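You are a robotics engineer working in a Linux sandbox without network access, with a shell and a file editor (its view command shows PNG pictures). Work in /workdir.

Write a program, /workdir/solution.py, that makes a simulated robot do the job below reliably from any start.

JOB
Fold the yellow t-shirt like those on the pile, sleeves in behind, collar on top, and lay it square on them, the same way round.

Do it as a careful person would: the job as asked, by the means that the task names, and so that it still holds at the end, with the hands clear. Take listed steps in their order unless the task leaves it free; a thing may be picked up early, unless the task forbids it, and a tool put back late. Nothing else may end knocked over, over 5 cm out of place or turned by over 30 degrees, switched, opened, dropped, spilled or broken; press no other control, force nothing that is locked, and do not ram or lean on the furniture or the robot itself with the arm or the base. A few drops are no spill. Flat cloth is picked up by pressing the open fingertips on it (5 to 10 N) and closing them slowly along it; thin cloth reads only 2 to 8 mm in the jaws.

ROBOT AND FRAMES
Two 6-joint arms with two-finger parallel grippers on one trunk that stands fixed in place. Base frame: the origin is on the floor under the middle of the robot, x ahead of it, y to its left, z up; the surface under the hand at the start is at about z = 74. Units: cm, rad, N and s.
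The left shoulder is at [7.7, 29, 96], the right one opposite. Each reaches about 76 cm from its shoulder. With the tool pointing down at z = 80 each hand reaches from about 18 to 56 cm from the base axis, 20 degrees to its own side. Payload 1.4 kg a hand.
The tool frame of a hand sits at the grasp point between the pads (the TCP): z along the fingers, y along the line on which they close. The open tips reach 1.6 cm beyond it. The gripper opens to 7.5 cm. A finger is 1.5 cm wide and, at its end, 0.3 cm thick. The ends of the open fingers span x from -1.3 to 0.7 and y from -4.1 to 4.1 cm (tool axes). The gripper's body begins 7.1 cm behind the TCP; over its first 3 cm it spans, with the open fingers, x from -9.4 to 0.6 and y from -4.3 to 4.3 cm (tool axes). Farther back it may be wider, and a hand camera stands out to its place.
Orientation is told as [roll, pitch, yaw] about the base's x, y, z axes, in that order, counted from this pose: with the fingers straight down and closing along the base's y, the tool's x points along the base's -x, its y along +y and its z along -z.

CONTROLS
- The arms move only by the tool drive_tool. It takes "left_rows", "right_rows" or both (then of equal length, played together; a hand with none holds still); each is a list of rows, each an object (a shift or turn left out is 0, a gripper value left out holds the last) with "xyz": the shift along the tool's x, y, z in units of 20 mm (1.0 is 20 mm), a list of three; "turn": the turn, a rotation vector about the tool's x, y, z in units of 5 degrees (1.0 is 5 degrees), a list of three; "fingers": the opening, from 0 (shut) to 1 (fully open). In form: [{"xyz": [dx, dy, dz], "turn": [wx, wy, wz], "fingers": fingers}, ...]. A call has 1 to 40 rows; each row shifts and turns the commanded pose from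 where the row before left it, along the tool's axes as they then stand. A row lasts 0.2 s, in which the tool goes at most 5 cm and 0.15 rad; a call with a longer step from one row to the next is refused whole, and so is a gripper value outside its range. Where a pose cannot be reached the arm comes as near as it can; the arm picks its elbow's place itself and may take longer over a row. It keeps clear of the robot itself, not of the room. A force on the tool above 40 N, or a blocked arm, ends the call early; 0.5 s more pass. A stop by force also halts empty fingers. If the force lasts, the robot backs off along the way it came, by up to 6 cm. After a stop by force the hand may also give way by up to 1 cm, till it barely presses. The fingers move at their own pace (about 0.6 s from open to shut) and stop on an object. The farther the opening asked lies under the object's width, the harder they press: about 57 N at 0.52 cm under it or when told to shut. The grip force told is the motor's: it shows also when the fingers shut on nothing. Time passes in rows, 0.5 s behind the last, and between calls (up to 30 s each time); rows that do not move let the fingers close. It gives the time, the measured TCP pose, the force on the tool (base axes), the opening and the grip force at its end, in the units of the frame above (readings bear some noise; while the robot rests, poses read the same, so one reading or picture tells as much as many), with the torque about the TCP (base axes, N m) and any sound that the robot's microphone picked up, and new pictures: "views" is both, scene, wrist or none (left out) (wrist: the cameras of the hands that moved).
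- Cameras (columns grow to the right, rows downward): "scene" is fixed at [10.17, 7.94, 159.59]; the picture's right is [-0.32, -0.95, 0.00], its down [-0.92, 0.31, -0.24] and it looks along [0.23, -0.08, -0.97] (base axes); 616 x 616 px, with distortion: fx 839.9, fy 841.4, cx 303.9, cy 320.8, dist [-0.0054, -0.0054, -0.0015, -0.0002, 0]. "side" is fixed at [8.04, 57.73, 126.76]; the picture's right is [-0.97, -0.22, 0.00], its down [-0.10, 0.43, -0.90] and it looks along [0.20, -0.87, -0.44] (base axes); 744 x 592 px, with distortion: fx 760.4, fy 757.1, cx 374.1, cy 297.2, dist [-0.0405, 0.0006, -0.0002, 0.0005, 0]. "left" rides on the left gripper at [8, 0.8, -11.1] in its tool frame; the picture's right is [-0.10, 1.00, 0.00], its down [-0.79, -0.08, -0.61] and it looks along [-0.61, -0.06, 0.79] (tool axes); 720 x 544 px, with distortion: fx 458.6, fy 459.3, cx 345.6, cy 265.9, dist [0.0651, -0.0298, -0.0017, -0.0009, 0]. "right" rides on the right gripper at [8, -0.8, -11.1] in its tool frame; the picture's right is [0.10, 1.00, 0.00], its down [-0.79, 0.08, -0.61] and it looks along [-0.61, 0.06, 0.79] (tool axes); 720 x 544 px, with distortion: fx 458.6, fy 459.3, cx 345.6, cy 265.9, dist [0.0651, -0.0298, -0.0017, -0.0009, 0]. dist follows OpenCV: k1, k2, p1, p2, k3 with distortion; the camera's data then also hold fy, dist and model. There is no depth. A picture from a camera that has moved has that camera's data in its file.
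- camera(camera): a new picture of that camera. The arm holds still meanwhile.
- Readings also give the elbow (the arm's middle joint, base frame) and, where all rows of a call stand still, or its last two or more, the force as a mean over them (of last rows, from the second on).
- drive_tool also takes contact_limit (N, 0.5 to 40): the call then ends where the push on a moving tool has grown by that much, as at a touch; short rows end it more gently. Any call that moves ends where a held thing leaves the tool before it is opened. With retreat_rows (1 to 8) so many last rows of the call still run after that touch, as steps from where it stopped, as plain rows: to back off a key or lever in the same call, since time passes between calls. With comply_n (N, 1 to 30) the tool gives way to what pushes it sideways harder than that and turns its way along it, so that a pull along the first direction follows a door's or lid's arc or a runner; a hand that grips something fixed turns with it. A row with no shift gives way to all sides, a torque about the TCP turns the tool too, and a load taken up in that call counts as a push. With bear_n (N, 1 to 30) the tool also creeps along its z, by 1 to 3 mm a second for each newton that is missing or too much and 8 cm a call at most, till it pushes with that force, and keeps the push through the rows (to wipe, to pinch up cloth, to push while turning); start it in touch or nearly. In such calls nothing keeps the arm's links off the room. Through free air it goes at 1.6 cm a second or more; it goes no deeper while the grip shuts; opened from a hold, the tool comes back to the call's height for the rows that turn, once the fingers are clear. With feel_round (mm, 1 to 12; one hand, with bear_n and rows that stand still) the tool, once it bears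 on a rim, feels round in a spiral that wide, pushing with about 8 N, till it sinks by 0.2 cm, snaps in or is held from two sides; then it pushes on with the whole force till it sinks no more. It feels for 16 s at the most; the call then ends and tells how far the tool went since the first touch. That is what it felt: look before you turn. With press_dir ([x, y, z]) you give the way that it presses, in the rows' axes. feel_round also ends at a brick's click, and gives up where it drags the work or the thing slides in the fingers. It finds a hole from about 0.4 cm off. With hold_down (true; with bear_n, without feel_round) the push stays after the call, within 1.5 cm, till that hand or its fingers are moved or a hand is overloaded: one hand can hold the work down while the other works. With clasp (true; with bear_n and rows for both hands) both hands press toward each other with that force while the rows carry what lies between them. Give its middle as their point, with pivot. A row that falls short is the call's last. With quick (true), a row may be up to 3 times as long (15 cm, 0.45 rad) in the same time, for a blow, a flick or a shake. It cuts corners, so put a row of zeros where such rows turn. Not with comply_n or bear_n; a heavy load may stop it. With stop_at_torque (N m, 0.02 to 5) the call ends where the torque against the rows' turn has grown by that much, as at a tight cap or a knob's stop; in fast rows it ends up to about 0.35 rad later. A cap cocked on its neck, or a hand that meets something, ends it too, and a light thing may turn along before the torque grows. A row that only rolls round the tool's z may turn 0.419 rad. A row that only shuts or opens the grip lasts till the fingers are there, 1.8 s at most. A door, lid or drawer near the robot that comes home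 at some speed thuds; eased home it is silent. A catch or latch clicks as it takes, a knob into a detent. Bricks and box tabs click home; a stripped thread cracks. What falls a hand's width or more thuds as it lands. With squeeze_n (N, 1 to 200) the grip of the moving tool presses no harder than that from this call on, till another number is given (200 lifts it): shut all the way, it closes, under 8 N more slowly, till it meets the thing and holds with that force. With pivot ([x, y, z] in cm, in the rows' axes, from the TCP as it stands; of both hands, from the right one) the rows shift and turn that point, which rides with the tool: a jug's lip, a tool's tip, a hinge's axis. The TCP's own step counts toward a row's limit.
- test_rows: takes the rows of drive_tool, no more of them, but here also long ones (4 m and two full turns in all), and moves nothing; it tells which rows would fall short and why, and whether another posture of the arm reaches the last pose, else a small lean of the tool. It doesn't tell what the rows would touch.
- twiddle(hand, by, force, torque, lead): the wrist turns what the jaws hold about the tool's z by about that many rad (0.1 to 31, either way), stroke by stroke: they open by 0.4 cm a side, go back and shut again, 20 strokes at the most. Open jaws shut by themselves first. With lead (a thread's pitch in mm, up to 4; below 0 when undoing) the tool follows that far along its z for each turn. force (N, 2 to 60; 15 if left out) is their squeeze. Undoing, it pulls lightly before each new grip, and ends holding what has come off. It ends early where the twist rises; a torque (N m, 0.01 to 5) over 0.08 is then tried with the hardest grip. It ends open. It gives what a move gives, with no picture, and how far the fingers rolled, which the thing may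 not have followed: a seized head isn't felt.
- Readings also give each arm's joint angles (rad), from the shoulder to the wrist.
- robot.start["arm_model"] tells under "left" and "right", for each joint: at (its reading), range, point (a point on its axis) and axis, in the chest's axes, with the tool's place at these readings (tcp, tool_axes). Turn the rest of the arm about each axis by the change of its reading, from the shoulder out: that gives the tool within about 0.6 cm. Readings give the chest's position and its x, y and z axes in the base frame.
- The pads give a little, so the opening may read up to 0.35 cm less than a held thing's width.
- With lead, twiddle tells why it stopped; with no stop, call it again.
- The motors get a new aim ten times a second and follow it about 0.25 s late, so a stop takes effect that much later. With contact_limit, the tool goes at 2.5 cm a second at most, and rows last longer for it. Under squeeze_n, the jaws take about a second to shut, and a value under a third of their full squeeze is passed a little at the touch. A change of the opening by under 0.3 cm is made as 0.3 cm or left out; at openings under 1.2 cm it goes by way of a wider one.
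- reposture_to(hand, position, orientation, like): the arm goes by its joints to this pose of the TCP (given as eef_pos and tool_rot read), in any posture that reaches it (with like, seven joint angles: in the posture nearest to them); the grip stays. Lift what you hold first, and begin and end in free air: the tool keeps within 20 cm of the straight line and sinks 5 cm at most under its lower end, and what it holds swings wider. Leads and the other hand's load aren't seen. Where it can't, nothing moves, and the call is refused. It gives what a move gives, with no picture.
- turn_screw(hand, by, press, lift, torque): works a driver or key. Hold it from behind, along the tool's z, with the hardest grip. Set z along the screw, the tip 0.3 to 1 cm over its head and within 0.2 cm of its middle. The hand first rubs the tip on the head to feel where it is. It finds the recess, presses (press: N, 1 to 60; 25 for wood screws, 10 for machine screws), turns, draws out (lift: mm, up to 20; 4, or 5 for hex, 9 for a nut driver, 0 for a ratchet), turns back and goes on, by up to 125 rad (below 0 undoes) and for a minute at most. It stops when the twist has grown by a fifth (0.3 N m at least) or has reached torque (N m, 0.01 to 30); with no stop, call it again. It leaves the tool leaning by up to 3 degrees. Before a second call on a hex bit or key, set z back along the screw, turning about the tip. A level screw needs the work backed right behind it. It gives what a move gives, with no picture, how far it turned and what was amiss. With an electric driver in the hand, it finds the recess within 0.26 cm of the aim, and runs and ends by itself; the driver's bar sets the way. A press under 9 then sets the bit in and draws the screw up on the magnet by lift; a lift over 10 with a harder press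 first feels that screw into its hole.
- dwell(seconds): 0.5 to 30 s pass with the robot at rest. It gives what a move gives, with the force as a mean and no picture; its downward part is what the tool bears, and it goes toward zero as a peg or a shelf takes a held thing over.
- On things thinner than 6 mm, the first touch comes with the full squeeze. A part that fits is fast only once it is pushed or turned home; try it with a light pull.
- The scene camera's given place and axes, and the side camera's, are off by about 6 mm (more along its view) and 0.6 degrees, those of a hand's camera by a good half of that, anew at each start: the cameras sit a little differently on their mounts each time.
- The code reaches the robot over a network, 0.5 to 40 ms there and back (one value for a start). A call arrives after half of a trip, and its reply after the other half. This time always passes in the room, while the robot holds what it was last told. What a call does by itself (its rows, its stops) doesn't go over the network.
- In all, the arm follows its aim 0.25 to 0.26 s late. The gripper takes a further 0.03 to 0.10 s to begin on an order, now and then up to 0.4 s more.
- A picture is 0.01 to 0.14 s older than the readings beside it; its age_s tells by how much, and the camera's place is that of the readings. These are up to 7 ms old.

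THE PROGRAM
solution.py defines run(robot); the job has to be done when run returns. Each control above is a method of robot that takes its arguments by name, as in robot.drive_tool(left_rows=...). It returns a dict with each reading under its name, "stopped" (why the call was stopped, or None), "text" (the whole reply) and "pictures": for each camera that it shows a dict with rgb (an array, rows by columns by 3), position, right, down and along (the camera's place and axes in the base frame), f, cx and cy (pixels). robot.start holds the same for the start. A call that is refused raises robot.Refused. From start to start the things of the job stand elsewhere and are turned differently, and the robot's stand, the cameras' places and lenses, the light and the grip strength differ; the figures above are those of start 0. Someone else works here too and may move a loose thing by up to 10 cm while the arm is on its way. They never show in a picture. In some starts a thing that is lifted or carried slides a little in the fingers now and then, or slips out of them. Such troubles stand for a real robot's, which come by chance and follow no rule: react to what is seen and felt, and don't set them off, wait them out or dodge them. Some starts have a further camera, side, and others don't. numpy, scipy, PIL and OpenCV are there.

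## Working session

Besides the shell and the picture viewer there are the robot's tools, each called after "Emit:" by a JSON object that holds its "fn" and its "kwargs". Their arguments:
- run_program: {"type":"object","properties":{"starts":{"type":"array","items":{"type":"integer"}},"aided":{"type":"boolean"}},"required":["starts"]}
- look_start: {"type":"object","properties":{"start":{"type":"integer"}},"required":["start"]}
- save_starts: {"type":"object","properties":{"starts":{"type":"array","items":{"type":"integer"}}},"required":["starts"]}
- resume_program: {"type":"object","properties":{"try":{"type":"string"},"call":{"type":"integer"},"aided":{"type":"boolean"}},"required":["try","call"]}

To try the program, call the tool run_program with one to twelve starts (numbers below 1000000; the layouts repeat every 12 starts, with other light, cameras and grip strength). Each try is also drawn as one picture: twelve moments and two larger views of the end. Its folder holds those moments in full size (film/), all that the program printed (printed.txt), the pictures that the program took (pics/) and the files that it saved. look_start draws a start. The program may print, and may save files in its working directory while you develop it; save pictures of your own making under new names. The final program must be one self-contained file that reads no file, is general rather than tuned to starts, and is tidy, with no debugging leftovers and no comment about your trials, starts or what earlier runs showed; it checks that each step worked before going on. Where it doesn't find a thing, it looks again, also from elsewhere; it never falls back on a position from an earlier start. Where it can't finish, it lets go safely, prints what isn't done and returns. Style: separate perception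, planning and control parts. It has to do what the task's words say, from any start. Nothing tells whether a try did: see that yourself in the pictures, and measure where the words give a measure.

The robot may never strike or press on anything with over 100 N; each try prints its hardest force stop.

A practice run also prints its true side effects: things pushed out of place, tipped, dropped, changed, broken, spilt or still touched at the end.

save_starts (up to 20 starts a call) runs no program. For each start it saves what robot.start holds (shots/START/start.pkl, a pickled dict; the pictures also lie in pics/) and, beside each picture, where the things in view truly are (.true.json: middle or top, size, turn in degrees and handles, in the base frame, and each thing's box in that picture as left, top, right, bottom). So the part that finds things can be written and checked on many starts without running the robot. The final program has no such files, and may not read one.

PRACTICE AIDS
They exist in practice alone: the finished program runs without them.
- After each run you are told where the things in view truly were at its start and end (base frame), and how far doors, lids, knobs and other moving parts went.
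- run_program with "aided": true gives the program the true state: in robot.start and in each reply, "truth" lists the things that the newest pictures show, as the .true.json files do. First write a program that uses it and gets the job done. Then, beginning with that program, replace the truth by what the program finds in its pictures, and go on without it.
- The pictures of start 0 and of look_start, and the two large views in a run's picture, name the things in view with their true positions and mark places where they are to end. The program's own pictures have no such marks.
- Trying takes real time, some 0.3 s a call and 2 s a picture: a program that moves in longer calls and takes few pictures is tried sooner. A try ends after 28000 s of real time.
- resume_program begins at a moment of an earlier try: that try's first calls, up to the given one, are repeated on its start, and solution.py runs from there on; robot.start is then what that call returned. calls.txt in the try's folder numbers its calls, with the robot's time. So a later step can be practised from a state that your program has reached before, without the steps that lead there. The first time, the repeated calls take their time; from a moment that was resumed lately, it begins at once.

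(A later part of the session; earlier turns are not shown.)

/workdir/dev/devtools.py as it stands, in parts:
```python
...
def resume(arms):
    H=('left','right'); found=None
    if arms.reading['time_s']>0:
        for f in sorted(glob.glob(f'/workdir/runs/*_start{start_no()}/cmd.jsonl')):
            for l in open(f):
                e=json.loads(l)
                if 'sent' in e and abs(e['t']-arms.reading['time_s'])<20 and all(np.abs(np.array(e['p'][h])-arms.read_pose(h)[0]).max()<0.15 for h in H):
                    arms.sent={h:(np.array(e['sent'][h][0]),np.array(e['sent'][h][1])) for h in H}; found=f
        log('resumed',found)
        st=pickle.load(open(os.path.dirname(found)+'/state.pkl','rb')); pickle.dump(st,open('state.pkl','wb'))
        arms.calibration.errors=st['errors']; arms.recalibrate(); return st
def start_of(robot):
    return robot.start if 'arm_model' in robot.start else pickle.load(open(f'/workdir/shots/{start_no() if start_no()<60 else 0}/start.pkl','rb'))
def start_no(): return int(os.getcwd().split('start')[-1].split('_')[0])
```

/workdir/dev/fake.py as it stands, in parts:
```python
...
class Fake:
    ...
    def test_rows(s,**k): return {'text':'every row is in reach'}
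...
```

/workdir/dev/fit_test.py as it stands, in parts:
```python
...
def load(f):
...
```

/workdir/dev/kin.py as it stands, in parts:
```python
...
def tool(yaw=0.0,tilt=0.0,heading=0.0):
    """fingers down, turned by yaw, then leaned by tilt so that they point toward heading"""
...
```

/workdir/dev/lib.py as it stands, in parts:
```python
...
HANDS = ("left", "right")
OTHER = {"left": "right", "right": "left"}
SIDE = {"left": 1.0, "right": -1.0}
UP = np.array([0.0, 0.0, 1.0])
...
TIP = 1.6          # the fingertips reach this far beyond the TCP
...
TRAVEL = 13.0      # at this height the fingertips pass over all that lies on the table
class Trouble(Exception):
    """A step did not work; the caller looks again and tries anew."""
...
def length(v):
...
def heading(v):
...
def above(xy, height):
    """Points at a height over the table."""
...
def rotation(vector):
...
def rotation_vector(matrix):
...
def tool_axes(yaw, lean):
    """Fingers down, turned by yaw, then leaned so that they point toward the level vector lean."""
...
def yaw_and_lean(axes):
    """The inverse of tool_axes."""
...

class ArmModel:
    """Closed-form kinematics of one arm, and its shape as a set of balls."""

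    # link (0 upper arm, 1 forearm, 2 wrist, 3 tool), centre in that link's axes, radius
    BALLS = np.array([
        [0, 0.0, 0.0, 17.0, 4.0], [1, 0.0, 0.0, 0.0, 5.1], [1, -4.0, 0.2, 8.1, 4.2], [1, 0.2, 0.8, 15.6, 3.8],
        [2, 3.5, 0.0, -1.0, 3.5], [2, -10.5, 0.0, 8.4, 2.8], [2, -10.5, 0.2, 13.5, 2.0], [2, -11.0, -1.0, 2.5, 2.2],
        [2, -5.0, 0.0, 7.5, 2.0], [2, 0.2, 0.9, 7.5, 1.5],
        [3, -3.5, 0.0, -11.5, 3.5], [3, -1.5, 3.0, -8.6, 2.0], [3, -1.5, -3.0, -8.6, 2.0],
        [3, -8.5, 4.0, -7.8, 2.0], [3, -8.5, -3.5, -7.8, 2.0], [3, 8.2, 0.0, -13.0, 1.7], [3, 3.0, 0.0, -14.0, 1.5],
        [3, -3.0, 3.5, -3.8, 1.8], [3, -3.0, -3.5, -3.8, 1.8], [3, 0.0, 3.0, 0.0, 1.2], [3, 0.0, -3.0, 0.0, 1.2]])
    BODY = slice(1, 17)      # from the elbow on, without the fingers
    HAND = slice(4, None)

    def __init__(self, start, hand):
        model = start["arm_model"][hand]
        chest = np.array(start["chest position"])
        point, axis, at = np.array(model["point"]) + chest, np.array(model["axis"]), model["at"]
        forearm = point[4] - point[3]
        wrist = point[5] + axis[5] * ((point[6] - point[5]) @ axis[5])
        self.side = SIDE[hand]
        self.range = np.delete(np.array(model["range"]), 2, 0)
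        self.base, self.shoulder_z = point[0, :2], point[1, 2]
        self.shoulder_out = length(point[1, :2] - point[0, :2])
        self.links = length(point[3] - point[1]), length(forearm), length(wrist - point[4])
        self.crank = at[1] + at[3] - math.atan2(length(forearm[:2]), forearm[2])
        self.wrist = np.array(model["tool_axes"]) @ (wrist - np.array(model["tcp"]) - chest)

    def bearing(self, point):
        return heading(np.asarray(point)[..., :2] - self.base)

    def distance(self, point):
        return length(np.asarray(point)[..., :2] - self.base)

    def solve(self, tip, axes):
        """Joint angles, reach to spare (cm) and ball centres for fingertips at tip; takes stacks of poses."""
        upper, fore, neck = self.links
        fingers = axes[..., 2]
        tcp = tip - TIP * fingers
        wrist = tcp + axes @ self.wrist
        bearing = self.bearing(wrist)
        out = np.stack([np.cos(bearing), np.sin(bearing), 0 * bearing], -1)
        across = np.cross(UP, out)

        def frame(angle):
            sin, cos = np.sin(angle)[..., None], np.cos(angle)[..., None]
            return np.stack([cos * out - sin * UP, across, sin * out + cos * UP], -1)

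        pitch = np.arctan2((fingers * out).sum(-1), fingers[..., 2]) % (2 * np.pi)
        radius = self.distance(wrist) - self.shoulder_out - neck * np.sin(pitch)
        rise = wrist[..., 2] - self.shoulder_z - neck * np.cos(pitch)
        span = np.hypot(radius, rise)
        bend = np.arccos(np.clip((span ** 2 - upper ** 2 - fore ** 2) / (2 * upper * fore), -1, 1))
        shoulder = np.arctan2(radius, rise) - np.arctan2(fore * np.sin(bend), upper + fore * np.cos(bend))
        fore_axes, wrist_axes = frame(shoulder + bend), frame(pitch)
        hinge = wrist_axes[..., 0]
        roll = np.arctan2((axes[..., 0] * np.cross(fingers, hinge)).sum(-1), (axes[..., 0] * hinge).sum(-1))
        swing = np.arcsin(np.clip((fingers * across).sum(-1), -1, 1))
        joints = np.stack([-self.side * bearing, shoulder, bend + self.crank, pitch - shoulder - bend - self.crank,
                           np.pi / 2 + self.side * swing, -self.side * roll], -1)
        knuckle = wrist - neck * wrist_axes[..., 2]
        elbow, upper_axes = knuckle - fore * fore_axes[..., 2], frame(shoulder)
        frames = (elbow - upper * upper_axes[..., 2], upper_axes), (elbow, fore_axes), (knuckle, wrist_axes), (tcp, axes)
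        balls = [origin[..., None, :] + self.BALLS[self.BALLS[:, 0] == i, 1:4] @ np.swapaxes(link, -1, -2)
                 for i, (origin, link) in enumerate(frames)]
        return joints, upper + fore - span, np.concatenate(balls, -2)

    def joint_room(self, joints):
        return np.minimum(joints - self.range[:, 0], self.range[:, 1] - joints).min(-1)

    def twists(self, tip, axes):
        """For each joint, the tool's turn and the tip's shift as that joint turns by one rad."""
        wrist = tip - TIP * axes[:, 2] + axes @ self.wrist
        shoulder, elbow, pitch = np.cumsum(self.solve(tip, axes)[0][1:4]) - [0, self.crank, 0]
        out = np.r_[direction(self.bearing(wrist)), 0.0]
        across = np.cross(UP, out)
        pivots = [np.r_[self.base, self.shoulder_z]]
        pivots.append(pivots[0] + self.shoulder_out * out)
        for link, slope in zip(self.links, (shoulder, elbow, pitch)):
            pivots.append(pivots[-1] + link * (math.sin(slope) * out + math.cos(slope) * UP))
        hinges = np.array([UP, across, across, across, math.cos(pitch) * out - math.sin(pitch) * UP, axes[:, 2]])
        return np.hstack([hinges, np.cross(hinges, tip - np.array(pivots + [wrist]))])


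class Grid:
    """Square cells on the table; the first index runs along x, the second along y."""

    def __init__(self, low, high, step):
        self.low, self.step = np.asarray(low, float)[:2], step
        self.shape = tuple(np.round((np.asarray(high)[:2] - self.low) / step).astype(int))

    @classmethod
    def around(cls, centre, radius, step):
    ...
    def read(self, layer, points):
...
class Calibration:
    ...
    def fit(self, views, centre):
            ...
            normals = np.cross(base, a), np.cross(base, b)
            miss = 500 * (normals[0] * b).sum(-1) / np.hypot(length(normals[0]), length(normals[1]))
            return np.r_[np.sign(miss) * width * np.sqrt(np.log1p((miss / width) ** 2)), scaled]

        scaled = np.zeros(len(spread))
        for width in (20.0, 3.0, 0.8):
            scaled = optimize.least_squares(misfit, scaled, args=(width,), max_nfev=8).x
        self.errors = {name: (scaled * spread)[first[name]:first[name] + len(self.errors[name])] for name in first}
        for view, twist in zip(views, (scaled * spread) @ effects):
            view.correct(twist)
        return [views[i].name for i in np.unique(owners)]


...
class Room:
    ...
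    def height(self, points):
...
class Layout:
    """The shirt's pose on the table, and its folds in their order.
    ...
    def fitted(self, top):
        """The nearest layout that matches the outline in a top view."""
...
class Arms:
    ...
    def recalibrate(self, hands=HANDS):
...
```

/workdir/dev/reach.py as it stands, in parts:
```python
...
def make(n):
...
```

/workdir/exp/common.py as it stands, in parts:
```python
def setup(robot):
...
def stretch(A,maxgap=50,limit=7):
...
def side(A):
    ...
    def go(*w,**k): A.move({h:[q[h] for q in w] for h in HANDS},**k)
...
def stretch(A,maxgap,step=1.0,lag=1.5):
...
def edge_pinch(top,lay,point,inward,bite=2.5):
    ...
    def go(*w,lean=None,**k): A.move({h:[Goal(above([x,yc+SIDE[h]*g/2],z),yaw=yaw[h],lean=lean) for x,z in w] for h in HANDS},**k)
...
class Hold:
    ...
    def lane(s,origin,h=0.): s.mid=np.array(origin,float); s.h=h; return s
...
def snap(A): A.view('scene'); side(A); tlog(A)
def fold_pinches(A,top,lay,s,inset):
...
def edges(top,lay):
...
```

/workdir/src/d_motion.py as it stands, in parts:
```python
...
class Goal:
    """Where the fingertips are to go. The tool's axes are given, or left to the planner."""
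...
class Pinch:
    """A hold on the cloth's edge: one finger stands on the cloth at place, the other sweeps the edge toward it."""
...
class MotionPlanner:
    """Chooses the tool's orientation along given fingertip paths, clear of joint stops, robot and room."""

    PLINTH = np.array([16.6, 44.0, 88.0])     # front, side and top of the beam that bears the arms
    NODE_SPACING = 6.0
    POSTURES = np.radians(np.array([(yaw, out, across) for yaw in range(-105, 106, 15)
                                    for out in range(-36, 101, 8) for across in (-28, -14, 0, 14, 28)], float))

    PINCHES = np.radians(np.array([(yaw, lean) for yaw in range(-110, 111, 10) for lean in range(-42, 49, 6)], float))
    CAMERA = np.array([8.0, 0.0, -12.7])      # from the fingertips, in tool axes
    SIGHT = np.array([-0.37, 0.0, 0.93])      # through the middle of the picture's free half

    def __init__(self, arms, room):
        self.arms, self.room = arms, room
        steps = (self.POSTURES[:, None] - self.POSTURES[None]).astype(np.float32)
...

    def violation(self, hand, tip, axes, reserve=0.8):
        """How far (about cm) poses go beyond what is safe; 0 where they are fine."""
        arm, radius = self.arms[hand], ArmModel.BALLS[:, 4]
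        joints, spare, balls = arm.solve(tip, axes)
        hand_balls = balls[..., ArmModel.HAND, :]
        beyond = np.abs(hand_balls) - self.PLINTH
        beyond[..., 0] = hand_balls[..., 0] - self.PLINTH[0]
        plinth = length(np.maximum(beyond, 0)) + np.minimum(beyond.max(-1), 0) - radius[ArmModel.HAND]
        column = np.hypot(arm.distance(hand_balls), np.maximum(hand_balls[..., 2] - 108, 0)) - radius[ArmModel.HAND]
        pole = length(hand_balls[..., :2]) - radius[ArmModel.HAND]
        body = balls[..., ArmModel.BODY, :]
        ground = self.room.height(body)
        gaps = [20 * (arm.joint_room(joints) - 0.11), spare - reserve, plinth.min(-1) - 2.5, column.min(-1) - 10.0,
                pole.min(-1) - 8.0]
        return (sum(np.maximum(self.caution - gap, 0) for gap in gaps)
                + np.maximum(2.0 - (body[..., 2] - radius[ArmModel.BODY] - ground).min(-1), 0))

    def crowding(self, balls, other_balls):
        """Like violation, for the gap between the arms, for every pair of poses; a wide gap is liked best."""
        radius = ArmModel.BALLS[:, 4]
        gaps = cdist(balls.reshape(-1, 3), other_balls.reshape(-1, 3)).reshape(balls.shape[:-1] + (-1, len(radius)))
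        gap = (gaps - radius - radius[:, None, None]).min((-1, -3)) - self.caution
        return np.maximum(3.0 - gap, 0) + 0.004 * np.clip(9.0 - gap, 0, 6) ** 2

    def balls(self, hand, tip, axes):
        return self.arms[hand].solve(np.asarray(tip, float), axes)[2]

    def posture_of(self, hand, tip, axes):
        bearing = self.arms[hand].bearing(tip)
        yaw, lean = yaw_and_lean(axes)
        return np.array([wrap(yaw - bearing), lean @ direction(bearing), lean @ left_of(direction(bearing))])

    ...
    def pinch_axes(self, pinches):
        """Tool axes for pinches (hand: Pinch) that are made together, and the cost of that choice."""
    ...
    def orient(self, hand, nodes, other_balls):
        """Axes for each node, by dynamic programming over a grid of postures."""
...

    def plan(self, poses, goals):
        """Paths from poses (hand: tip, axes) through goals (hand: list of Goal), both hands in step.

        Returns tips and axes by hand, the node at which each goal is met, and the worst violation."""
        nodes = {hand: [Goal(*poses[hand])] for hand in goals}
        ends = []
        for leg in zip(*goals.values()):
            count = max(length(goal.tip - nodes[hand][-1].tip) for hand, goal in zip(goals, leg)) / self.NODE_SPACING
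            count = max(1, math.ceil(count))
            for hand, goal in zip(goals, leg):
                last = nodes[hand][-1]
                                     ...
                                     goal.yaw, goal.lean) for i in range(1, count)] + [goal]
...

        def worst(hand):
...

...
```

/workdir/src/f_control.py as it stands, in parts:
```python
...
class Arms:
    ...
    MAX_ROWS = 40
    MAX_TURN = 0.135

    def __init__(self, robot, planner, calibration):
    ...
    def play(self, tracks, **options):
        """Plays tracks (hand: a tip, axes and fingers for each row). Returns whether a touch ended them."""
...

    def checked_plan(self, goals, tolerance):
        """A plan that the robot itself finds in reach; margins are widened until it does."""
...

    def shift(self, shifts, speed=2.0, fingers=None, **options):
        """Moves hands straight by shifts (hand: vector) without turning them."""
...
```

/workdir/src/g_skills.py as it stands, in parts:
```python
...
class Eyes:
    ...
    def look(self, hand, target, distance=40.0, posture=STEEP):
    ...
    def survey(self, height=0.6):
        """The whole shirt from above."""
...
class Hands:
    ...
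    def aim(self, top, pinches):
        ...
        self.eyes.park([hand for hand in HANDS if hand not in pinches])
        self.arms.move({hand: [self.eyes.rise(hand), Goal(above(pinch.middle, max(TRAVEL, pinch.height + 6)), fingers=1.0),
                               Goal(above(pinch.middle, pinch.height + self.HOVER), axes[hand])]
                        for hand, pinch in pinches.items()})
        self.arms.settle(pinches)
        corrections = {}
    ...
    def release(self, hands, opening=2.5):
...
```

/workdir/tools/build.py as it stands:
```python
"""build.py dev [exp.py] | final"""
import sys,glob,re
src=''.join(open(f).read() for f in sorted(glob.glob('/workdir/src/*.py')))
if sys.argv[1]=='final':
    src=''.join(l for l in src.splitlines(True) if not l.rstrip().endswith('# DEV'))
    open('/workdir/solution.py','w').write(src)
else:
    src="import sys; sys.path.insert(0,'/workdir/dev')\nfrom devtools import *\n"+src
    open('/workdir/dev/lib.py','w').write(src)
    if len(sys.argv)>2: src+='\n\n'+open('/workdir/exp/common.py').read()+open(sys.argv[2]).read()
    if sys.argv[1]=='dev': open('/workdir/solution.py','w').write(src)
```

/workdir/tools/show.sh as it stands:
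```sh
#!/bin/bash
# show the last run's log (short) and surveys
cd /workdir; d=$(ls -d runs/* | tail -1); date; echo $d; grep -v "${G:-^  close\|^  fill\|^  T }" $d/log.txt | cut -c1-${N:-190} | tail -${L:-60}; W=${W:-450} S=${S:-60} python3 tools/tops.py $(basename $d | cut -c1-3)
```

```bash
cd /workdir && cp -r src /tmp/src_old && python3 - <<'E'
p='src/a_geometry.py'; s=open(p).read()
old=s[s.index("class ArmModel:"):s.index("class Grid:")]
new='''class ArmModel:
    """Closed-form kinematics of one arm, and its shape as a set of balls. All methods take stacks of poses."""

    HINGES = 2, 1, 1, 1, 0, 2        # each joint turns about this axis of its link
    # link (1 upper arm, 2 forearm, 3 wrist, 6 tool), centre in that link's axes, radius
    BALLS = np.array([
        [1, 0.0, 0.0, 17.0, 4.0], [2, 0.0, 0.0, 0.0, 5.1], [2, -4.0, 0.2, 8.1, 4.2], [2, 0.2, 0.8, 15.6, 3.8],
        [3, 3.5, 0.0, -1.0, 3.5], [3, -10.5, 0.0, 8.4, 2.8], [3, -10.5, 0.2, 13.5, 2.0], [3, -11.0, -1.0, 2.5, 2.2],
        [3, -5.0, 0.0, 7.5, 2.0], [3, 0.2, 0.9, 7.5, 1.5],
        [6, -3.5, 0.0, -11.5, 3.5], [6, -1.5, 3.0, -8.6, 2.0], [6, -1.5, -3.0, -8.6, 2.0],
        [6, -8.5, 4.0, -7.8, 2.0], [6, -8.5, -3.5, -7.8, 2.0], [6, 8.2, 0.0, -13.0, 1.7], [6, 3.0, 0.0, -14.0, 1.5],
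        [6, -3.0, 3.5, -3.8, 1.8], [6, -3.0, -3.5, -3.8, 1.8], [6, 0.0, 3.0, 0.0, 1.2], [6, 0.0, -3.0, 0.0, 1.2]])
    RADII = BALLS[:, 4]
    BODY = slice(1, 17)      # from the elbow on, without the fingers
    HAND = slice(4, None)

    def __init__(self, start, hand):
        model = start["arm_model"][hand]
        chest = np.array(start["chest position"])
        point, axis, at = np.array(model["point"]) + chest, np.array(model["axis"]), model["at"]
        forearm = point[4] - point[3]
        wrist = point[5] + axis[5] * ((point[6] - point[5]) @ axis[5])
        crank = at[1] + at[3] - math.atan2(length(forearm[:2]), forearm[2])
        limits = np.delete(np.array(model["range"]), 2, 0).T - [0, 0, crank, -crank, np.pi / 2, 0]
        self.range = np.sort(limits * [-SIDE[hand], 1, 1, 1, -SIDE[hand], -SIDE[hand]], 0)
        self.base = np.r_[point[0, :2], point[1, 2]]
        self.links = np.zeros((6, 3))        # from each joint to the next, and on to the TCP
        self.links[0, 0] = length(point[1, :2] - point[0, :2])
        self.links[1:4, 2] = length(point[3] - point[1]), length(forearm), length(wrist - point[4])
        self.links[5] = np.array(model["tool_axes"]) @ (np.array(model["tcp"]) + chest - wrist)
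        self.errors = np.zeros(6)            # true joint angles less those read

    def bearing(self, point):
        return heading(np.asarray(point)[..., :2] - self.base[:2])

    def distance(self, point):
        return length(np.asarray(point)[..., :2] - self.base[:2])

    def solve(self, tip, axes):
        """Joint angles for fingertips at tip, and the reach to spare in cm."""
        upper, fore, neck = self.links[1:4, 2]
        fingers = axes[..., 2]
        wrist = tip - TIP * fingers - axes @ self.links[5]
        bearing = self.bearing(wrist)
        out = np.stack([np.cos(bearing), np.sin(bearing), 0 * bearing], -1)
        pitch = np.arctan2((fingers * out).sum(-1), fingers[..., 2]) % (2 * np.pi)
        radius = self.distance(wrist) - self.links[0, 0] - neck * np.sin(pitch)
        rise = wrist[..., 2] - self.base[2] - neck * np.cos(pitch)
        span = np.hypot(radius, rise)
        bend = np.arccos(np.clip((span ** 2 - upper ** 2 - fore ** 2) / (2 * upper * fore), -1, 1))
        shoulder = np.arctan2(radius, rise) - np.arctan2(fore * np.sin(bend), upper + fore * np.cos(bend))
        hinge = np.cos(pitch)[..., None] * out - np.sin(pitch)[..., None] * UP
        roll = np.arctan2((axes[..., 0] * np.cross(fingers, hinge)).sum(-1), (axes[..., 0] * hinge).sum(-1))
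        swing = np.arcsin(np.clip((fingers * np.cross(out, UP)).sum(-1), -1, 1))
        return np.stack([bearing, shoulder, bend, pitch - shoulder - bend, swing, roll], -1), upper + fore - span

    def frames(self, joints):
        """Origin and axes of each link, and last of the tool."""
        origin, axes, frames = self.base, np.broadcast_to(np.eye(3), joints.shape[:-1] + (3, 3)), []
        for hinge, link, angle in zip(self.HINGES, self.links, np.moveaxis(joints, -1, 0)):
            i, j, sin, cos = (hinge + 1) % 3, (hinge + 2) % 3, np.sin(angle)[..., None], np.cos(angle)[..., None]
            axes = axes.copy()
            axes[..., i], axes[..., j] = cos * axes[..., i] + sin * axes[..., j], cos * axes[..., j] - sin * axes[..., i]
            frames.append((origin, axes))
            origin = origin + axes @ link
        return frames + [(origin, axes)]

    def balls(self, joints):
        return np.concatenate([origin[..., None, :] + self.BALLS[self.BALLS[:, 0] == i, 1:4] @ np.swapaxes(axes, -1, -2)
                               for i, (origin, axes) in enumerate(self.frames(joints))], -2)

    def joint_room(self, joints):
        return np.minimum(joints - self.range[0], self.range[1] - joints).min(-1)

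    def twists(self, tip, axes):
        """For each joint, the tool's turn and the tip's shift as that joint turns by one rad (one pose)."""
        frames = self.frames(self.solve(tip, axes)[0])
        return np.array([np.r_[link[:, hinge], np.cross(link[:, hinge], tip - origin)]
                         for hinge, (origin, link) in zip(self.HINGES, frames)])


'''
s=s.replace(old,new); open(p,'w').write(s)

p='src/d_motion.py'; s=open(p).read()
old=s[s.index("    def violation(self"):s.index("    def posture_of(")]
new='''    def violation(self, hand, tip, axes, reserve=0.8):
        """How far (about cm) poses go beyond what is safe; 0 where they are fine.

        The robot judges its own limits by the joints as read; the room meets the arm where it truly is."""
        arm, radius = self.arms[hand], ArmModel.RADII[ArmModel.HAND]
        joints, spare = arm.solve(tip, axes)
        balls, body = arm.balls(joints - arm.errors)[..., ArmModel.HAND, :], arm.balls(joints)[..., ArmModel.BODY, :]
        beyond = np.abs(balls) - self.PLINTH
        beyond[..., 0] = balls[..., 0] - self.PLINTH[0]
        plinth = length(np.maximum(beyond, 0)) + np.minimum(beyond.max(-1), 0) - radius
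        column = np.hypot(arm.distance(balls), np.maximum(balls[..., 2] - 108, 0)) - radius
        pole = length(balls[..., :2]) - radius
        ground = body[..., 2] - ArmModel.RADII[ArmModel.BODY] - self.room.height(body)
        gaps = [20 * (arm.joint_room(joints - arm.errors) - 0.07), spare - reserve, plinth.min(-1) - 2.0,
                column.min(-1) - 10.0, pole.min(-1) - 8.0]
        return sum(np.maximum(self.caution - gap, 0) for gap in gaps) + np.maximum(2.0 - ground.min(-1), 0)

    def crowding(self, balls, other_balls):
        """Like violation, for the gap between the arms, for every pair of poses; a wide gap is liked best."""
        radii = ArmModel.RADII
        gaps = cdist(balls.reshape(-1, 3), other_balls.reshape(-1, 3)).reshape(balls.shape[:-1] + (-1, len(radii)))
        gap = (gaps - radii - radii[:, None, None]).min((-1, -3)) - self.caution
        return np.maximum(3.5 - gap, 0) + 0.004 * np.clip(9.5 - gap, 0, 6) ** 2

    def balls(self, hand, tip, axes):
        """The arm's balls where the robot takes them to be."""
        arm = self.arms[hand]
        return arm.balls(arm.solve(np.asarray(tip, float), axes)[0] - arm.errors)

'''
s=s.replace(old,new); open(p,'w').write(s)
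p='src/b_cameras.py'; s=open(p).read()
s=s.replace("""        for view, twist in zip(views, (scaled * spread) @ effects):""","""        for hand, arm in self.arms.items():
            arm.errors = self.errors[hand][:6]
        for view, twist in zip(views, (scaled * spread) @ effects):""")
open(p,'w').write(s)
p='dev/devtools.py'; s=open(p).read()
s=s.replace("arms.calibration.errors=st['errors']; arms.recalibrate(); return st","arms.calibration.errors=st['errors']; arms.recalibrate()\n        for h in H: arms.planner.arms[h].errors=st['errors'][h][:6]\n        return st")
open(p,'w').write(s)
E
cp dev/lib.py /tmp/oldlib.py; python3 tools/build.py lib; python3 - <<'E'
import sys,time; sys.path[:0]=['/workdir/dev','/tmp']
from reach import *
import oldlib
S=pickle.load(open('/workdir/shots/2/start.pkl','rb'))
for h in HANDS:
    a,b=ArmModel(S,h),oldlib.ArmModel(S,h); tip=np.array([40.,5,80]); ax=tool_axes(0.5,np.array([0.3,-0.2]))
    j=a.solve(tip,ax)[0]; print(abs(a.balls(j)-b.solve(tip,ax)[2]).max(),abs(a.twists(tip,ax)-b.twists(tip,ax)).max(),a.joint_room(j),b.joint_room(b.solve(tip,ax)[0]),np.degrees(a.range))
pl,*_=make(2); st=pickle.load(open('/workdir/runs/035_start2/state.pkl','rb'))
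for h in HANDS: pl.arms[h].errors=st['errors'][h][:6]
t=time.time(); ax,c=pl.pinch_axes({'left':Pinch(np.array([43,11.2]),np.array([1.,0])),'right':Pinch(np.array([30.8,12.3]),np.array([-1.,0]))}); print(c,[np.degrees(np.r_[yaw_and_lean(a)[0],yaw_and_lean(a)[1]]) for a in ax.values()],time.time()-t)
poses={h:(np.array([28.,44*SIDE[h],100]),tool_axes(-0.6*SIDE[h],np.zeros(2))) for h in HANDS}
t=time.time(); r=pl.plan(poses,{h:[Goal(above(p,13)),Goal(above(p,5),ax[h])] for h,p in (('left',[44.9,11.2]),('right',[28.9,12.3]))}); print(r[3],time.time()-t)
E
python3 tools/build.py dev exp/e8.py
```

```text
2.842170943040401e-14 9.325873406851315e-15 1.0202605949930195 1.0202605949930195 [[-173.   -88.   -11.8  -74.2  -88.  -118. ]
 [ 148.   118.   161.2  101.8   88.   118. ]]
2.842170943040401e-14 1.021405182655144e-14 0.24978289617840566 0.24978289617840566 [[-148.   -88.   -11.8  -74.2  -88.  -118. ]
 [ 173.   118.   161.2  101.8   88.   118. ]]
0.9139703826768626 [array([-75.8,  -2.9,  11.6]), array([81.5,  2.6, 17.8])] 0.06390118598937988
0.7166707122572608 0.6705527305603027
```

Emit:
{"fn": "resume_program", "kwargs": {"try": "034_start2", "call": 168, "aided": true}}

```text
start 2: the program ran to its end; ended at 329 s after 3 calls; force stops 0; side effects: none; picture: runs/036_start2/film.png
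truly, at the start (base frame, cm): yellow t-shirt middle [36.7, 1.5, 76.2], its own corners (two of the hem, then the upper outer ends) [[32.2, -4.2, 75.7], [31.8, -1.0, 74.1], [37.6, -1.3, 74.1], [29.4, 10.5, 74.1]], the middle of its top edge [39.8, 3.7, 74.4], 23% lying open; folded red t-shirt middle [31.5, -24.2, 79.1], turned -86.0 degrees; folded white t-shirt middle [31.4, -24.6, 77.0], turned -85.0 degrees; folded blue t-shirt middle [32.0, -24.2, 75.0], turned -88.0 degrees
truly, at the end (base frame, cm): yellow t-shirt middle [37.0, 9.0, 74.9], its own corners (two of the hem, then the upper outer ends) [[40.8, 27.7, 74.2], [31.5, 28.8, 74.2], [41.8, 1.5, 75.3], [33.1, -1.5, 74.1]], the middle of its top edge [36.0, -7.2, 74.2], 50% lying open; folded red t-shirt middle [31.5, -24.2, 79.1], turned -86.0 degrees; folded blue t-shirt middle [32.0, -24.2, 75.0], turned -88.0 degrees; folded white t-shirt middle [31.4, -24.6, 77.0], turned -85.0 degrees
EXC
```

```bash
cd /workdir && G="^  fill\|^  gap\|^t=" W=480 S=48 L=40 tools/show.sh; d=$(ls -d runs/* | tail -1); python3 tools/sheet.py v/b.jpg 4 420 $(ls $d/pics/*scene.png | tail -4) $(ls $d/pics/*side.png | tail -4) $(ls $d/pics/*right.png | tail -1) $(ls $d/pics/*left.png | tail -1) v/a.jpg
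```

```text
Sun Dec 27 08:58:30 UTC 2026
runs/036_start2
resumed /workdir/runs/034_start2/cmd.jsonl
  T [[40.8, 27.7, 74.2], [31.5, 28.8, 74.2], [41.8, 1.5, 75.3], [33.1, -1.5, 74.1]] [36.0, -7.2, 74.2] 0.5 77.0
  SURVEY 1 area 625 t 321.9
Layout(middle=array([38.4, 10.6]), turn=-1.6709604809446974, folds=array([[-1.4,  9.7],
       [ 1.6,  6.9]]), misfit=0.35072538865690145)
  edges [[-12.2, 5.9], [-11.2, 6.6], [-10.1, 6.9], [-8.5, 7.5]] [-1.  37.3]
  pinch {'left': (array([43. , 11.6]), -85.0, array([-0.9, 12. ])), 'right': (array([30.8, 12.9]), 72.0, array([ 5.6, 17.1]))} 0.96
  violation 0.65
e({hand: [self.eyes.rise(hand), Goal(above(pinch.middle, max(TRAVEL, pinch.height + 6)), fingers=1.0),
    ~~~~~~~~~~~~~~^^^^^^^^^^^^^^^^^^^^^^^^^^^^^^^^^^^^^^^^^^^^^^^^^^^^^^^^^^^^^^^^^^^^^^^^^^^^^^^^^^^^^^^^^^^^^^^^^^^^^
                           Goal(above(pinch.middle, pinch.height + self.HOVER), axes[hand])]
                           ^^^^^^^^^^^^^^^^^^^^^^^^^^^^^^^^^^^^^^^^^^^^^^^^^^^^^^^^^^^^^^^^^
                    for hand, pinch in pinches.items()})
                    ^^^^^^^^^^^^^^^^^^^^^^^^^^^^^^^^^^^^
  File "solution.py", line 951, in move
    return self.play(tracks, **options)
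           ~~~~~~~~~^^^^^^^^^^^^^^^^^^^
  File "solution.py", line 903, in play
    raise Trouble("a move ended early: " + str(stopped))
<run_path>.Trouble: a move ended early: stopped in row 26 (left hand): the arm was blocked (arm near the other arm); the commanded pose is now the measured one
ls: cannot access 'runs/036_start2/pics/*side.png': No such file or directory
ls: cannot access 'runs/036_start2/pics/*right.png': No such file or directory
ls: cannot access 'runs/036_start2/pics/*left.png': No such file or directory
```

View /workdir/v/b.jpg

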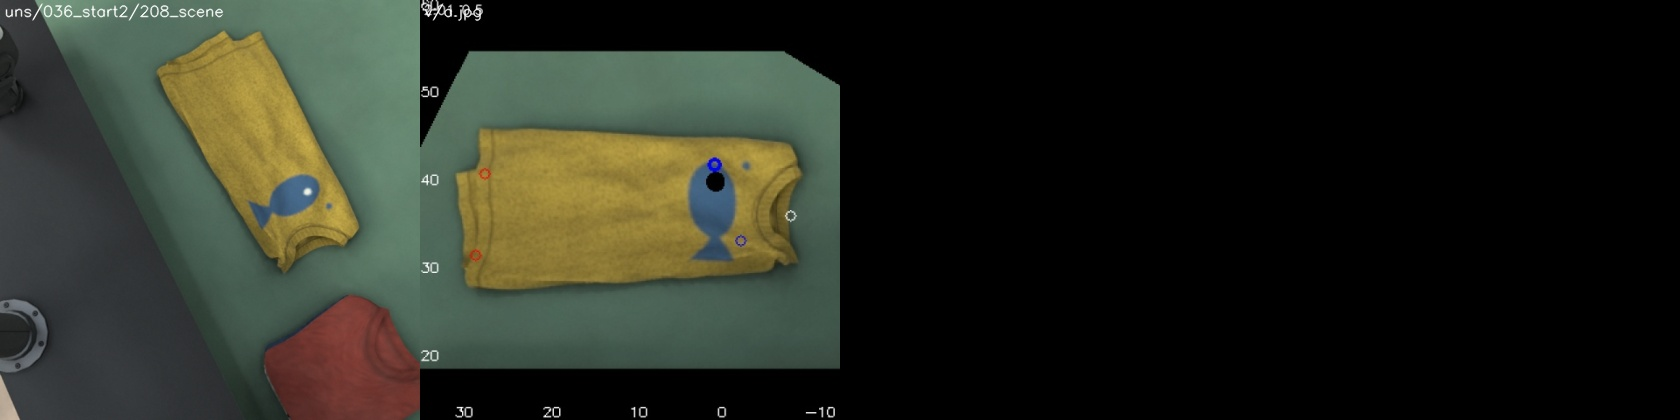

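```bash
cd /workdir && grep "^t=" runs/036_start2/log.txt | tail -1 | cut -c1-400; python3 - <<'E'
import sys,time; sys.path[:0]=['/workdir/dev']
from reach import *
pl,*_=make(2); st=pickle.load(open('/workdir/runs/035_start2/state.pkl','rb')); print({k:np.degrees(v[:6]) for k,v in st['errors'].items()})
L=[json.loads(l) for l in open('/workdir/runs/036_start2/cmd.jsonl')]; e=L[-1]; r=ArmModel.RADII
for k in (0,1):
    B={}
    for h in HANDS:
        p=(np.array(e['sent'][h][0]),np.array(e['sent'][h][1])); a=pl.arms[h]; B[h]=a.balls(a.solve(*p)[0]+k*st['errors'][h][:6]); print(h,p[0],np.degrees(a.solve(*p)[0]))
    d=cdist(B['left'],B['right'])-r-r[:,None]
    for q in d.argsort(None)[:4]:
        i,j=np.unravel_index(q,d.shape); print('  ',i,j,round(d[i,j],1),B['left'][i],B['right'][j])
E
python3 tools/sheet.py v/b.jpg 2 700 $(ls runs/036_start2/film/* | tail -1)
```

```text
t=329.2 (7s) l:[44.9 11.3 80. ] e[0. 0. 0.] 0.0d F[ 3. -3. -1.] w7.5 r:[29.7 14.3 80.4] e[0. 0. 0.] 0.0d F[ 2. 2. -0.] w7.5 stopped in row 26 (left hand): the arm was blocked (arm near the other arm); the 
{'left': array([ 1.9,  0.6, -1.5,  4.7, -1.3, -1.8]), 'right': array([ 3.1, -1.1,  0.3, -2.6,  1.5,  4.9]), 'scene': array([ -0. ,  -0.2,   0.5,  12.4,   9.7, -17.7])}
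left [45.2  8.9 79.5] [-34.7  55.4  49.3  78.2  -4.7  54.3]
right [31.3 12.  79.3] [ 59.2  38.6  82.1  30.   -2.9 -15.7]
   2 7 -0.3 [ 32.9  11.6 112.8] [ 32.9  13.3 106.9]
   3 7 1.1 [ 38.3   8.6 106.8] [ 32.9  13.3 106.9]
   1 7 1.8 [ 25.5  16.5 111. ] [ 32.9  13.3 106.9]
   3 5 3.7 [ 38.3   8.6 106.8] [ 33.3  15.9 101.6]
left [45.2  8.9 79.5] [-34.7  55.4  49.3  78.2  -4.7  54.3]
right [31.3 12.  79.3] [ 59.2  38.6  82.1  30.   -2.9 -15.7]
   1 7 -1.6 [ 26.   17.  110.8] [ 30.3  14.3 108.2]
   2 7 -0.5 [ 33.5  12.4 112.7] [ 30.3  14.3 108.2]
   1 5 1.2 [ 26.   17.  110.8] [ 30.7  17.2 102.9]
   1 8 4.1 [ 26.   17.  110.8] [ 28.4  12.7 100.7]
```

View /workdir/v/b.jpg

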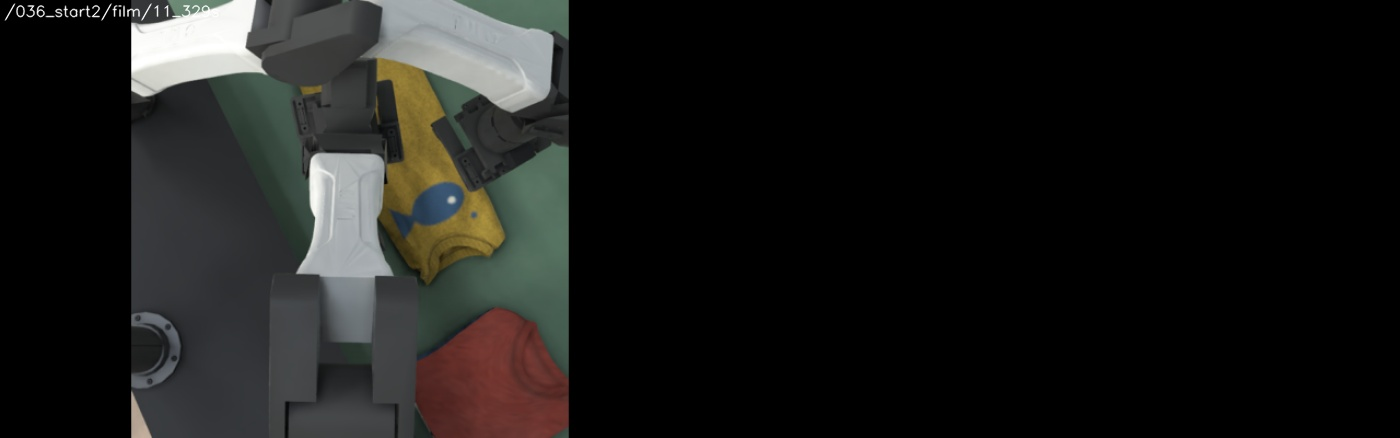

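```bash
cd /workdir && python3 - <<'E'
p='src/d_motion.py'; s=open(p).read()
old=s[s.index("    def plan(self"):]
new='''    def worst(self, paths):
        """The worst violation along both arms' paths (hand: tips, axes), which run in step."""
        crowding = np.diagonal(self.crowding(*(self.balls(hand, *paths[hand]) for hand in HANDS)))
        return (crowding + sum(self.violation(hand, *paths[hand]) for hand in HANDS))[1:].max()

    def plan(self, poses, goals, speed):
        """Tracks from poses (hand: tip, axes) through goals (hand: list of Goal), both hands in step.

        A track holds a tip, axes and fingers for each row. Returns the tracks and the worst violation."""
        nodes, ends = {hand: [Goal(*poses[hand])] for hand in goals}, []
        for leg in zip(*goals.values()):
            count = max(length(goal.tip - nodes[hand][-1].tip) for hand, goal in zip(goals, leg))
            count = max(1, math.ceil(count / (self.NODE_SPACING - self.caution)))
            for hand, goal in zip(goals, leg):
                last = nodes[hand][-1]
                steady = last.axes is not None and goal.axes is not None and np.abs(last.axes - goal.axes).max() < 0.1
                nodes[hand] += [Goal(last.tip + (goal.tip - last.tip) * i / count, goal.axes if steady else None,
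                                     goal.yaw, goal.lean) for i in range(1, count)] + [goal]
            ends.append(len(nodes[hand]) - 1)

        def still(count):
            return {hand: [np.repeat(part[None], count, 0) for part in poses[hand]] for hand in HANDS if hand not in goals}

        paths = still(ends[-1] + 1)
        for hand in list(goals) * len(goals):
            if hand not in paths or self.worst(paths) > 0.05:
                other = self.balls(OTHER[hand], *paths[OTHER[hand]]) if OTHER[hand] in paths else None
                paths[hand] = np.array([node.tip for node in nodes[hand]], float), self.orient(hand, nodes[hand], other)
        tracks = self.timed({hand: paths[hand] for hand in goals}, goals, ends, speed)
        rows = {hand: [np.array(part) for part in zip(poses[hand], *(row[:2] for row in track))]
                for hand, track in tracks.items()}
        return tracks, self.worst({**still(len(tracks[hand]) + 1), **rows})

    def timed(self, paths, goals, ends, speed):
        """Cuts paths into rows of at most speed cm, with a row's end at each goal."""
        turns = {hand: rotation_vector(np.swapaxes(axes[:-1], 1, 2) @ axes[1:]) for hand, (_, axes) in paths.items()}
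        spans = np.max([np.maximum(length(np.diff(tips, axis=0)) / speed, length(turns[hand]) / self.ROW_TURN)
                        for hand, (tips, _) in paths.items()], 0)
        clock = np.r_[0, np.cumsum(spans + 1e-6)]
        tracks = {hand: [] for hand in paths}
        for leg, (first, last) in enumerate(zip([0] + ends, ends)):
            moments = np.linspace(clock[first], clock[last], math.ceil(clock[last] - clock[first]) + 1)[1:]
            for place in np.interp(moments, clock, np.arange(len(clock))):
                node = min(int(place), last - 1)
                part = place - node
                for hand, (tips, axes) in paths.items():
                    tracks[hand].append((tips[node] * (1 - part) + tips[node + 1] * part,
                                         axes[node] @ rotation(turns[hand][node] * part), goals[hand][leg].fingers))
        return tracks
'''
s=s.replace(old,new).replace("    NODE_SPACING = 6.0\n","    NODE_SPACING = 6.0\n    ROW_TURN = 0.135\n")
open(p,'w').write(s)
p='src/f_control.py'; s=open(p).read()
old=s[s.index("    def checked_plan(self"):s.index("    def shift(self")]
new='''    def in_reach(self, tracks):
        count = len(next(iter(tracks.values())))
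        picks = np.unique(np.linspace(count - 1, 0, self.MAX_ROWS).round().astype(int))
        rows = {hand + "_rows": self.rows(hand, [track[i] for i in picks])[0] for hand, track in tracks.items()}
        verdict = self.robot.test_rows(**rows)["text"]
        if "fall short" in verdict: log("  TEST", verdict[:200])  # DEV
        return "fall short" not in verdict

    def move(self, goals, speed=4.0, **options):
        """Moves through goals (hand: Goal or list of them) at so many cm a row; widens the margins where need be."""
        goals = {hand: list(way) if isinstance(way, (list, tuple)) else [way] for hand, way in goals.items()}
        for caution in (0.0, 1.2, 2.5):
            self.planner.caution = caution
            tracks, violation = self.planner.plan(self.told, goals, speed)
            self.planner.caution = 0.0
            if violation > 0.15: log("  violation", round(violation, 2))  # DEV
            if violation < 1.6 + caution and self.in_reach(tracks):
                return self.play(tracks, **options)
        raise Trouble("no safe way for the arms")

'''
s=s.replace(old,new).replace("    MAX_TURN = 0.135\n","")
open(p,'w').write(s)
p='src/g_skills.py'; s=open(p).read()
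s=s.replace("""        self.arms.move({hand: [self.eyes.rise(hand), Goal(above(pinch.middle, max(TRAVEL, pinch.height + 6)), fingers=1.0),
                               Goal(above(pinch.middle, pinch.height + self.HOVER), axes[hand])]
                        for hand, pinch in pinches.items()})
""","""        self.arms.move({hand: [self.eyes.rise(hand), Goal(above(pinch.middle, TRAVEL), axes[hand], fingers=1.0),
                               Goal(above(pinch.middle, pinch.height + self.HOVER), axes[hand])]
                        for hand, pinch in pinches.items()})
""")
open(p,'w').write(s)
E
cat > exp/e8.py <<'E'
def main(robot):
    A,E,Hd,room=setup(robot)
    top=E.survey(); lay=Layout(np.array([38,12.]),-np.pi/2,np.array([[-np.pi/2,8.5],[np.pi/2,13.5]])).fitted(top); log(lay); edges(top,lay)
    pin=fold_pinches(A,top,lay,-1,1.8)
    H=Hold(A,Hd,top,pin); L=14.3+lay.folds[0,1]-1.8; ex=5.0; z=L-ex; r=z
    H.go((0,8),(3,L+11),speed=3); H.stretch(); H.lane((35,7),0.65)
    H.go((r-19,L+9),(r-17,L),(r-3,L-8),(r+2,L-8),(r,z)); snap(A)
    H.go((r-1,z-1),(r-6,z-5.5),(r-10,z-9.5),(0,2.5)); snap(A); Hd.release(HANDS)
    top=E.survey(); lay=Layout(np.array([40,11.]),-np.pi/2+0.65,np.array([[-np.pi/2,8.5],[np.pi/2,8.5]])).fitted(top); log(lay); edges(top,lay); side(A)
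    pin={'left':edge_pinch(top,lay,np.array([17.5,8]),np.array([0,-1.])),'right':edge_pinch(top,lay,np.array([17.5,-9]),np.array([0,1.]))}
    H=Hold(A,Hd,top,pin); H.go((0,8),(0,23)); snap(A); H.stretch()
    H.go((0,19),(-5,15)); snap(A); H.go((-11,10),(-18,3)); snap(A); Hd.release(HANDS)
    top=E.survey(1.5); side(A)
    E.look('right',above(top.centre,2),30,(0,0.9,0)); E.look('left',above(top.centre,2),30,(0,0.9,0))
E
python3 tools/build.py dev exp/e8.py
```

```text
(no output)
```

Emit:
{"fn": "resume_program", "kwargs": {"try": "032_start2", "call": 140, "aided": true}}

```text
start 2: the program ran to its end; ended at 378 s after 79 calls; force stops 0; side effects: none; picture: runs/037_start2/film.png
truly, at the start (base frame, cm): yellow t-shirt middle [36.7, 1.5, 76.2], its own corners (two of the hem, then the upper outer ends) [[32.2, -4.2, 75.7], [31.8, -1.0, 74.1], [37.6, -1.3, 74.1], [29.4, 10.5, 74.1]], the middle of its top edge [39.8, 3.7, 74.4], 23% lying open; folded red t-shirt middle [31.5, -24.2, 79.1], turned -86.0 degrees; folded white t-shirt middle [31.4, -24.6, 77.0], turned -85.0 degrees; folded blue t-shirt middle [32.0, -24.2, 75.0], turned -88.0 degrees
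truly, at the end (base frame, cm): yellow t-shirt middle [36.4, 17.0, 75.5], its own corners (two of the hem, then the upper outer ends) [[45.9, 17.7, 74.8], [25.2, 8.9, 74.5], [32.3, 7.5, 74.2], [46.9, 18.6, 75.1]], the middle of its top edge [41.9, 7.0, 74.2], 45% lying open; folded red t-shirt middle [31.5, -24.2, 79.1], turned -86.0 degrees; folded white t-shirt middle [31.4, -24.6, 77.0], turned -85.0 degrees; folded blue t-shirt middle [32.0, -24.2, 75.0], turned -88.0 degrees; twine spool middle [35.8, -79.5, 77.7], turned -90.0 degrees; clothes basket middle [63.8, -46.5, 78.2], turned -90.0 degrees
```

```bash
cd /workdir && G="^  fill\|^  gap\|^t=" W=480 S=48 L=40 tools/show.sh; d=$(ls -d runs/* | tail -1); python3 tools/sheet.py v/b.jpg 5 360 $(ls $d/pics/*scene.png | tail -5) $(ls $d/pics/*side.png | tail -5) $(ls $d/pics/*right.png | tail -1) $(ls $d/pics/*left.png | tail -1)
```

```text
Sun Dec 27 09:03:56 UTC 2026
runs/037_start2
resumed /workdir/runs/032_start2/cmd.jsonl
  T [[52.6, 28.8, 74.5], [34.7, 28.9, 74.2], [34.2, 1.9, 74.2], [47.5, 1.4, 74.1]] [38.3, -7.2, 74.2] 0.66 76.7
  SURVEY 1 area 828 t 284.7
Layout(middle=array([39.4, 11.5]), turn=-1.5935988621116581, folds=array([[-1.5,  8.9],
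       [ 1.5, 13. ]]), misfit=0.3502207848857444)
  edges [[-9.1, 13.7], [-9.4, 13.3], [-9.3, 13.1], [-8.7, 12.4]] [-0.6 37.9]
  side at [9.199999999999983, 8.699999999999983]
  pinch {'left': (array([32.4, 29.2]), 2.0, array([0., 0.])), 'right': (array([32.1, -3.2]), 4.0, array([0., 0.]))} 0.06
  close left [0.4 0.3] 0.63
  close right [-0.8 -0.3] 0.53
  HOLD 32.4 [0.22, 0.62]
  lean [array([12. , -0.3]), array([20.6, 19. ])]
  lean [array([12. ,  0.5]), array([37.1, 23.3])]
  T [[36.9, 28.0, 74.2], [37.4, 29.0, 86.2], [53.7, 5.6, 76.6], [45.2, 0.3, 74.1]] [59.1, -0.2, 84.7] 0.29 90.5
  lean [array([-10.7,   5. ]), array([16.4,  9.8])]
  T [[38.9, 27.5, 74.2], [25.9, 21.3, 74.2], [50.6, 3.4, 75.6], [44.6, -1.1, 74.1]] [49.2, -7.0, 74.2] 0.53 77.5
  T [[39.0, 27.4, 74.2], [26.1, 20.9, 74.2], [50.6, 3.4, 75.4], [44.6, -1.1, 74.1]] [49.5, -6.8, 74.2] 0.55 76.7
  SURVEY 2 area 678 t 329.9
Layout(middle=array([41.8,  9.3]), turn=-1.0595433400831216, folds=array([[-1.4,  9.4],
       [ 1.5,  8.5]]), misfit=0.29112249336636536)
  edges [[-11.2, 9.1], [-10.7, 9.1], [-9.5, 8.3], [-8.2, 8.1]] [-0.3 37.8]
  pinch {'left': (array([46.3, 13.5]), -70.0, array([ 2. , -5.7])), 'right': (array([34.8,  7. ]), 133.0, array([ 12.3, -13.2]))} 0.59
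  violation 0.96
  close left [0.1 0.6] 0.55
  close right [-0.1 -0.3] 0.56
  HOLD 13.2 [0.19, 0.19]
  lean [array([  5.8, -17.5]), array([33.1, 19.8])]
  T [[47.2, 16.8, 80.2], [30.0, 6.7, 80.6], [37.5, 8.6, 79.4], [48.6, 14.0, 82.4]] [43.9, 3.8, 76.6] 0.24 97.1
  lean [array([  7.3, -16.6]), array([30.5, 23.8])]
  T [[46.5, 15.8, 74.2], [27.0, 7.0, 74.1], [33.5, 6.2, 74.1], [47.1, 16.8, 74.6]] [43.8, 3.1, 74.2] 0.32 89.2
  lean [array([ -3.7, -14.1]), array([-13.8,  42.7])]
  T [[45.9, 17.8, 74.9], [25.4, 8.6, 74.5], [32.5, 7.4, 74.3], [46.9, 18.6, 75.2]] [42.1, 6.9, 74.2] 0.45 78.3
  T [[45.9, 17.7, 74.8], [25.2, 8.9, 74.5], [32.3, 7.5, 74.2], [46.9, 18.6, 75.1]] [41.9, 7.0, 74.2] 0.45 78.5
  SURVEY 3 area 562 t 366.1
```

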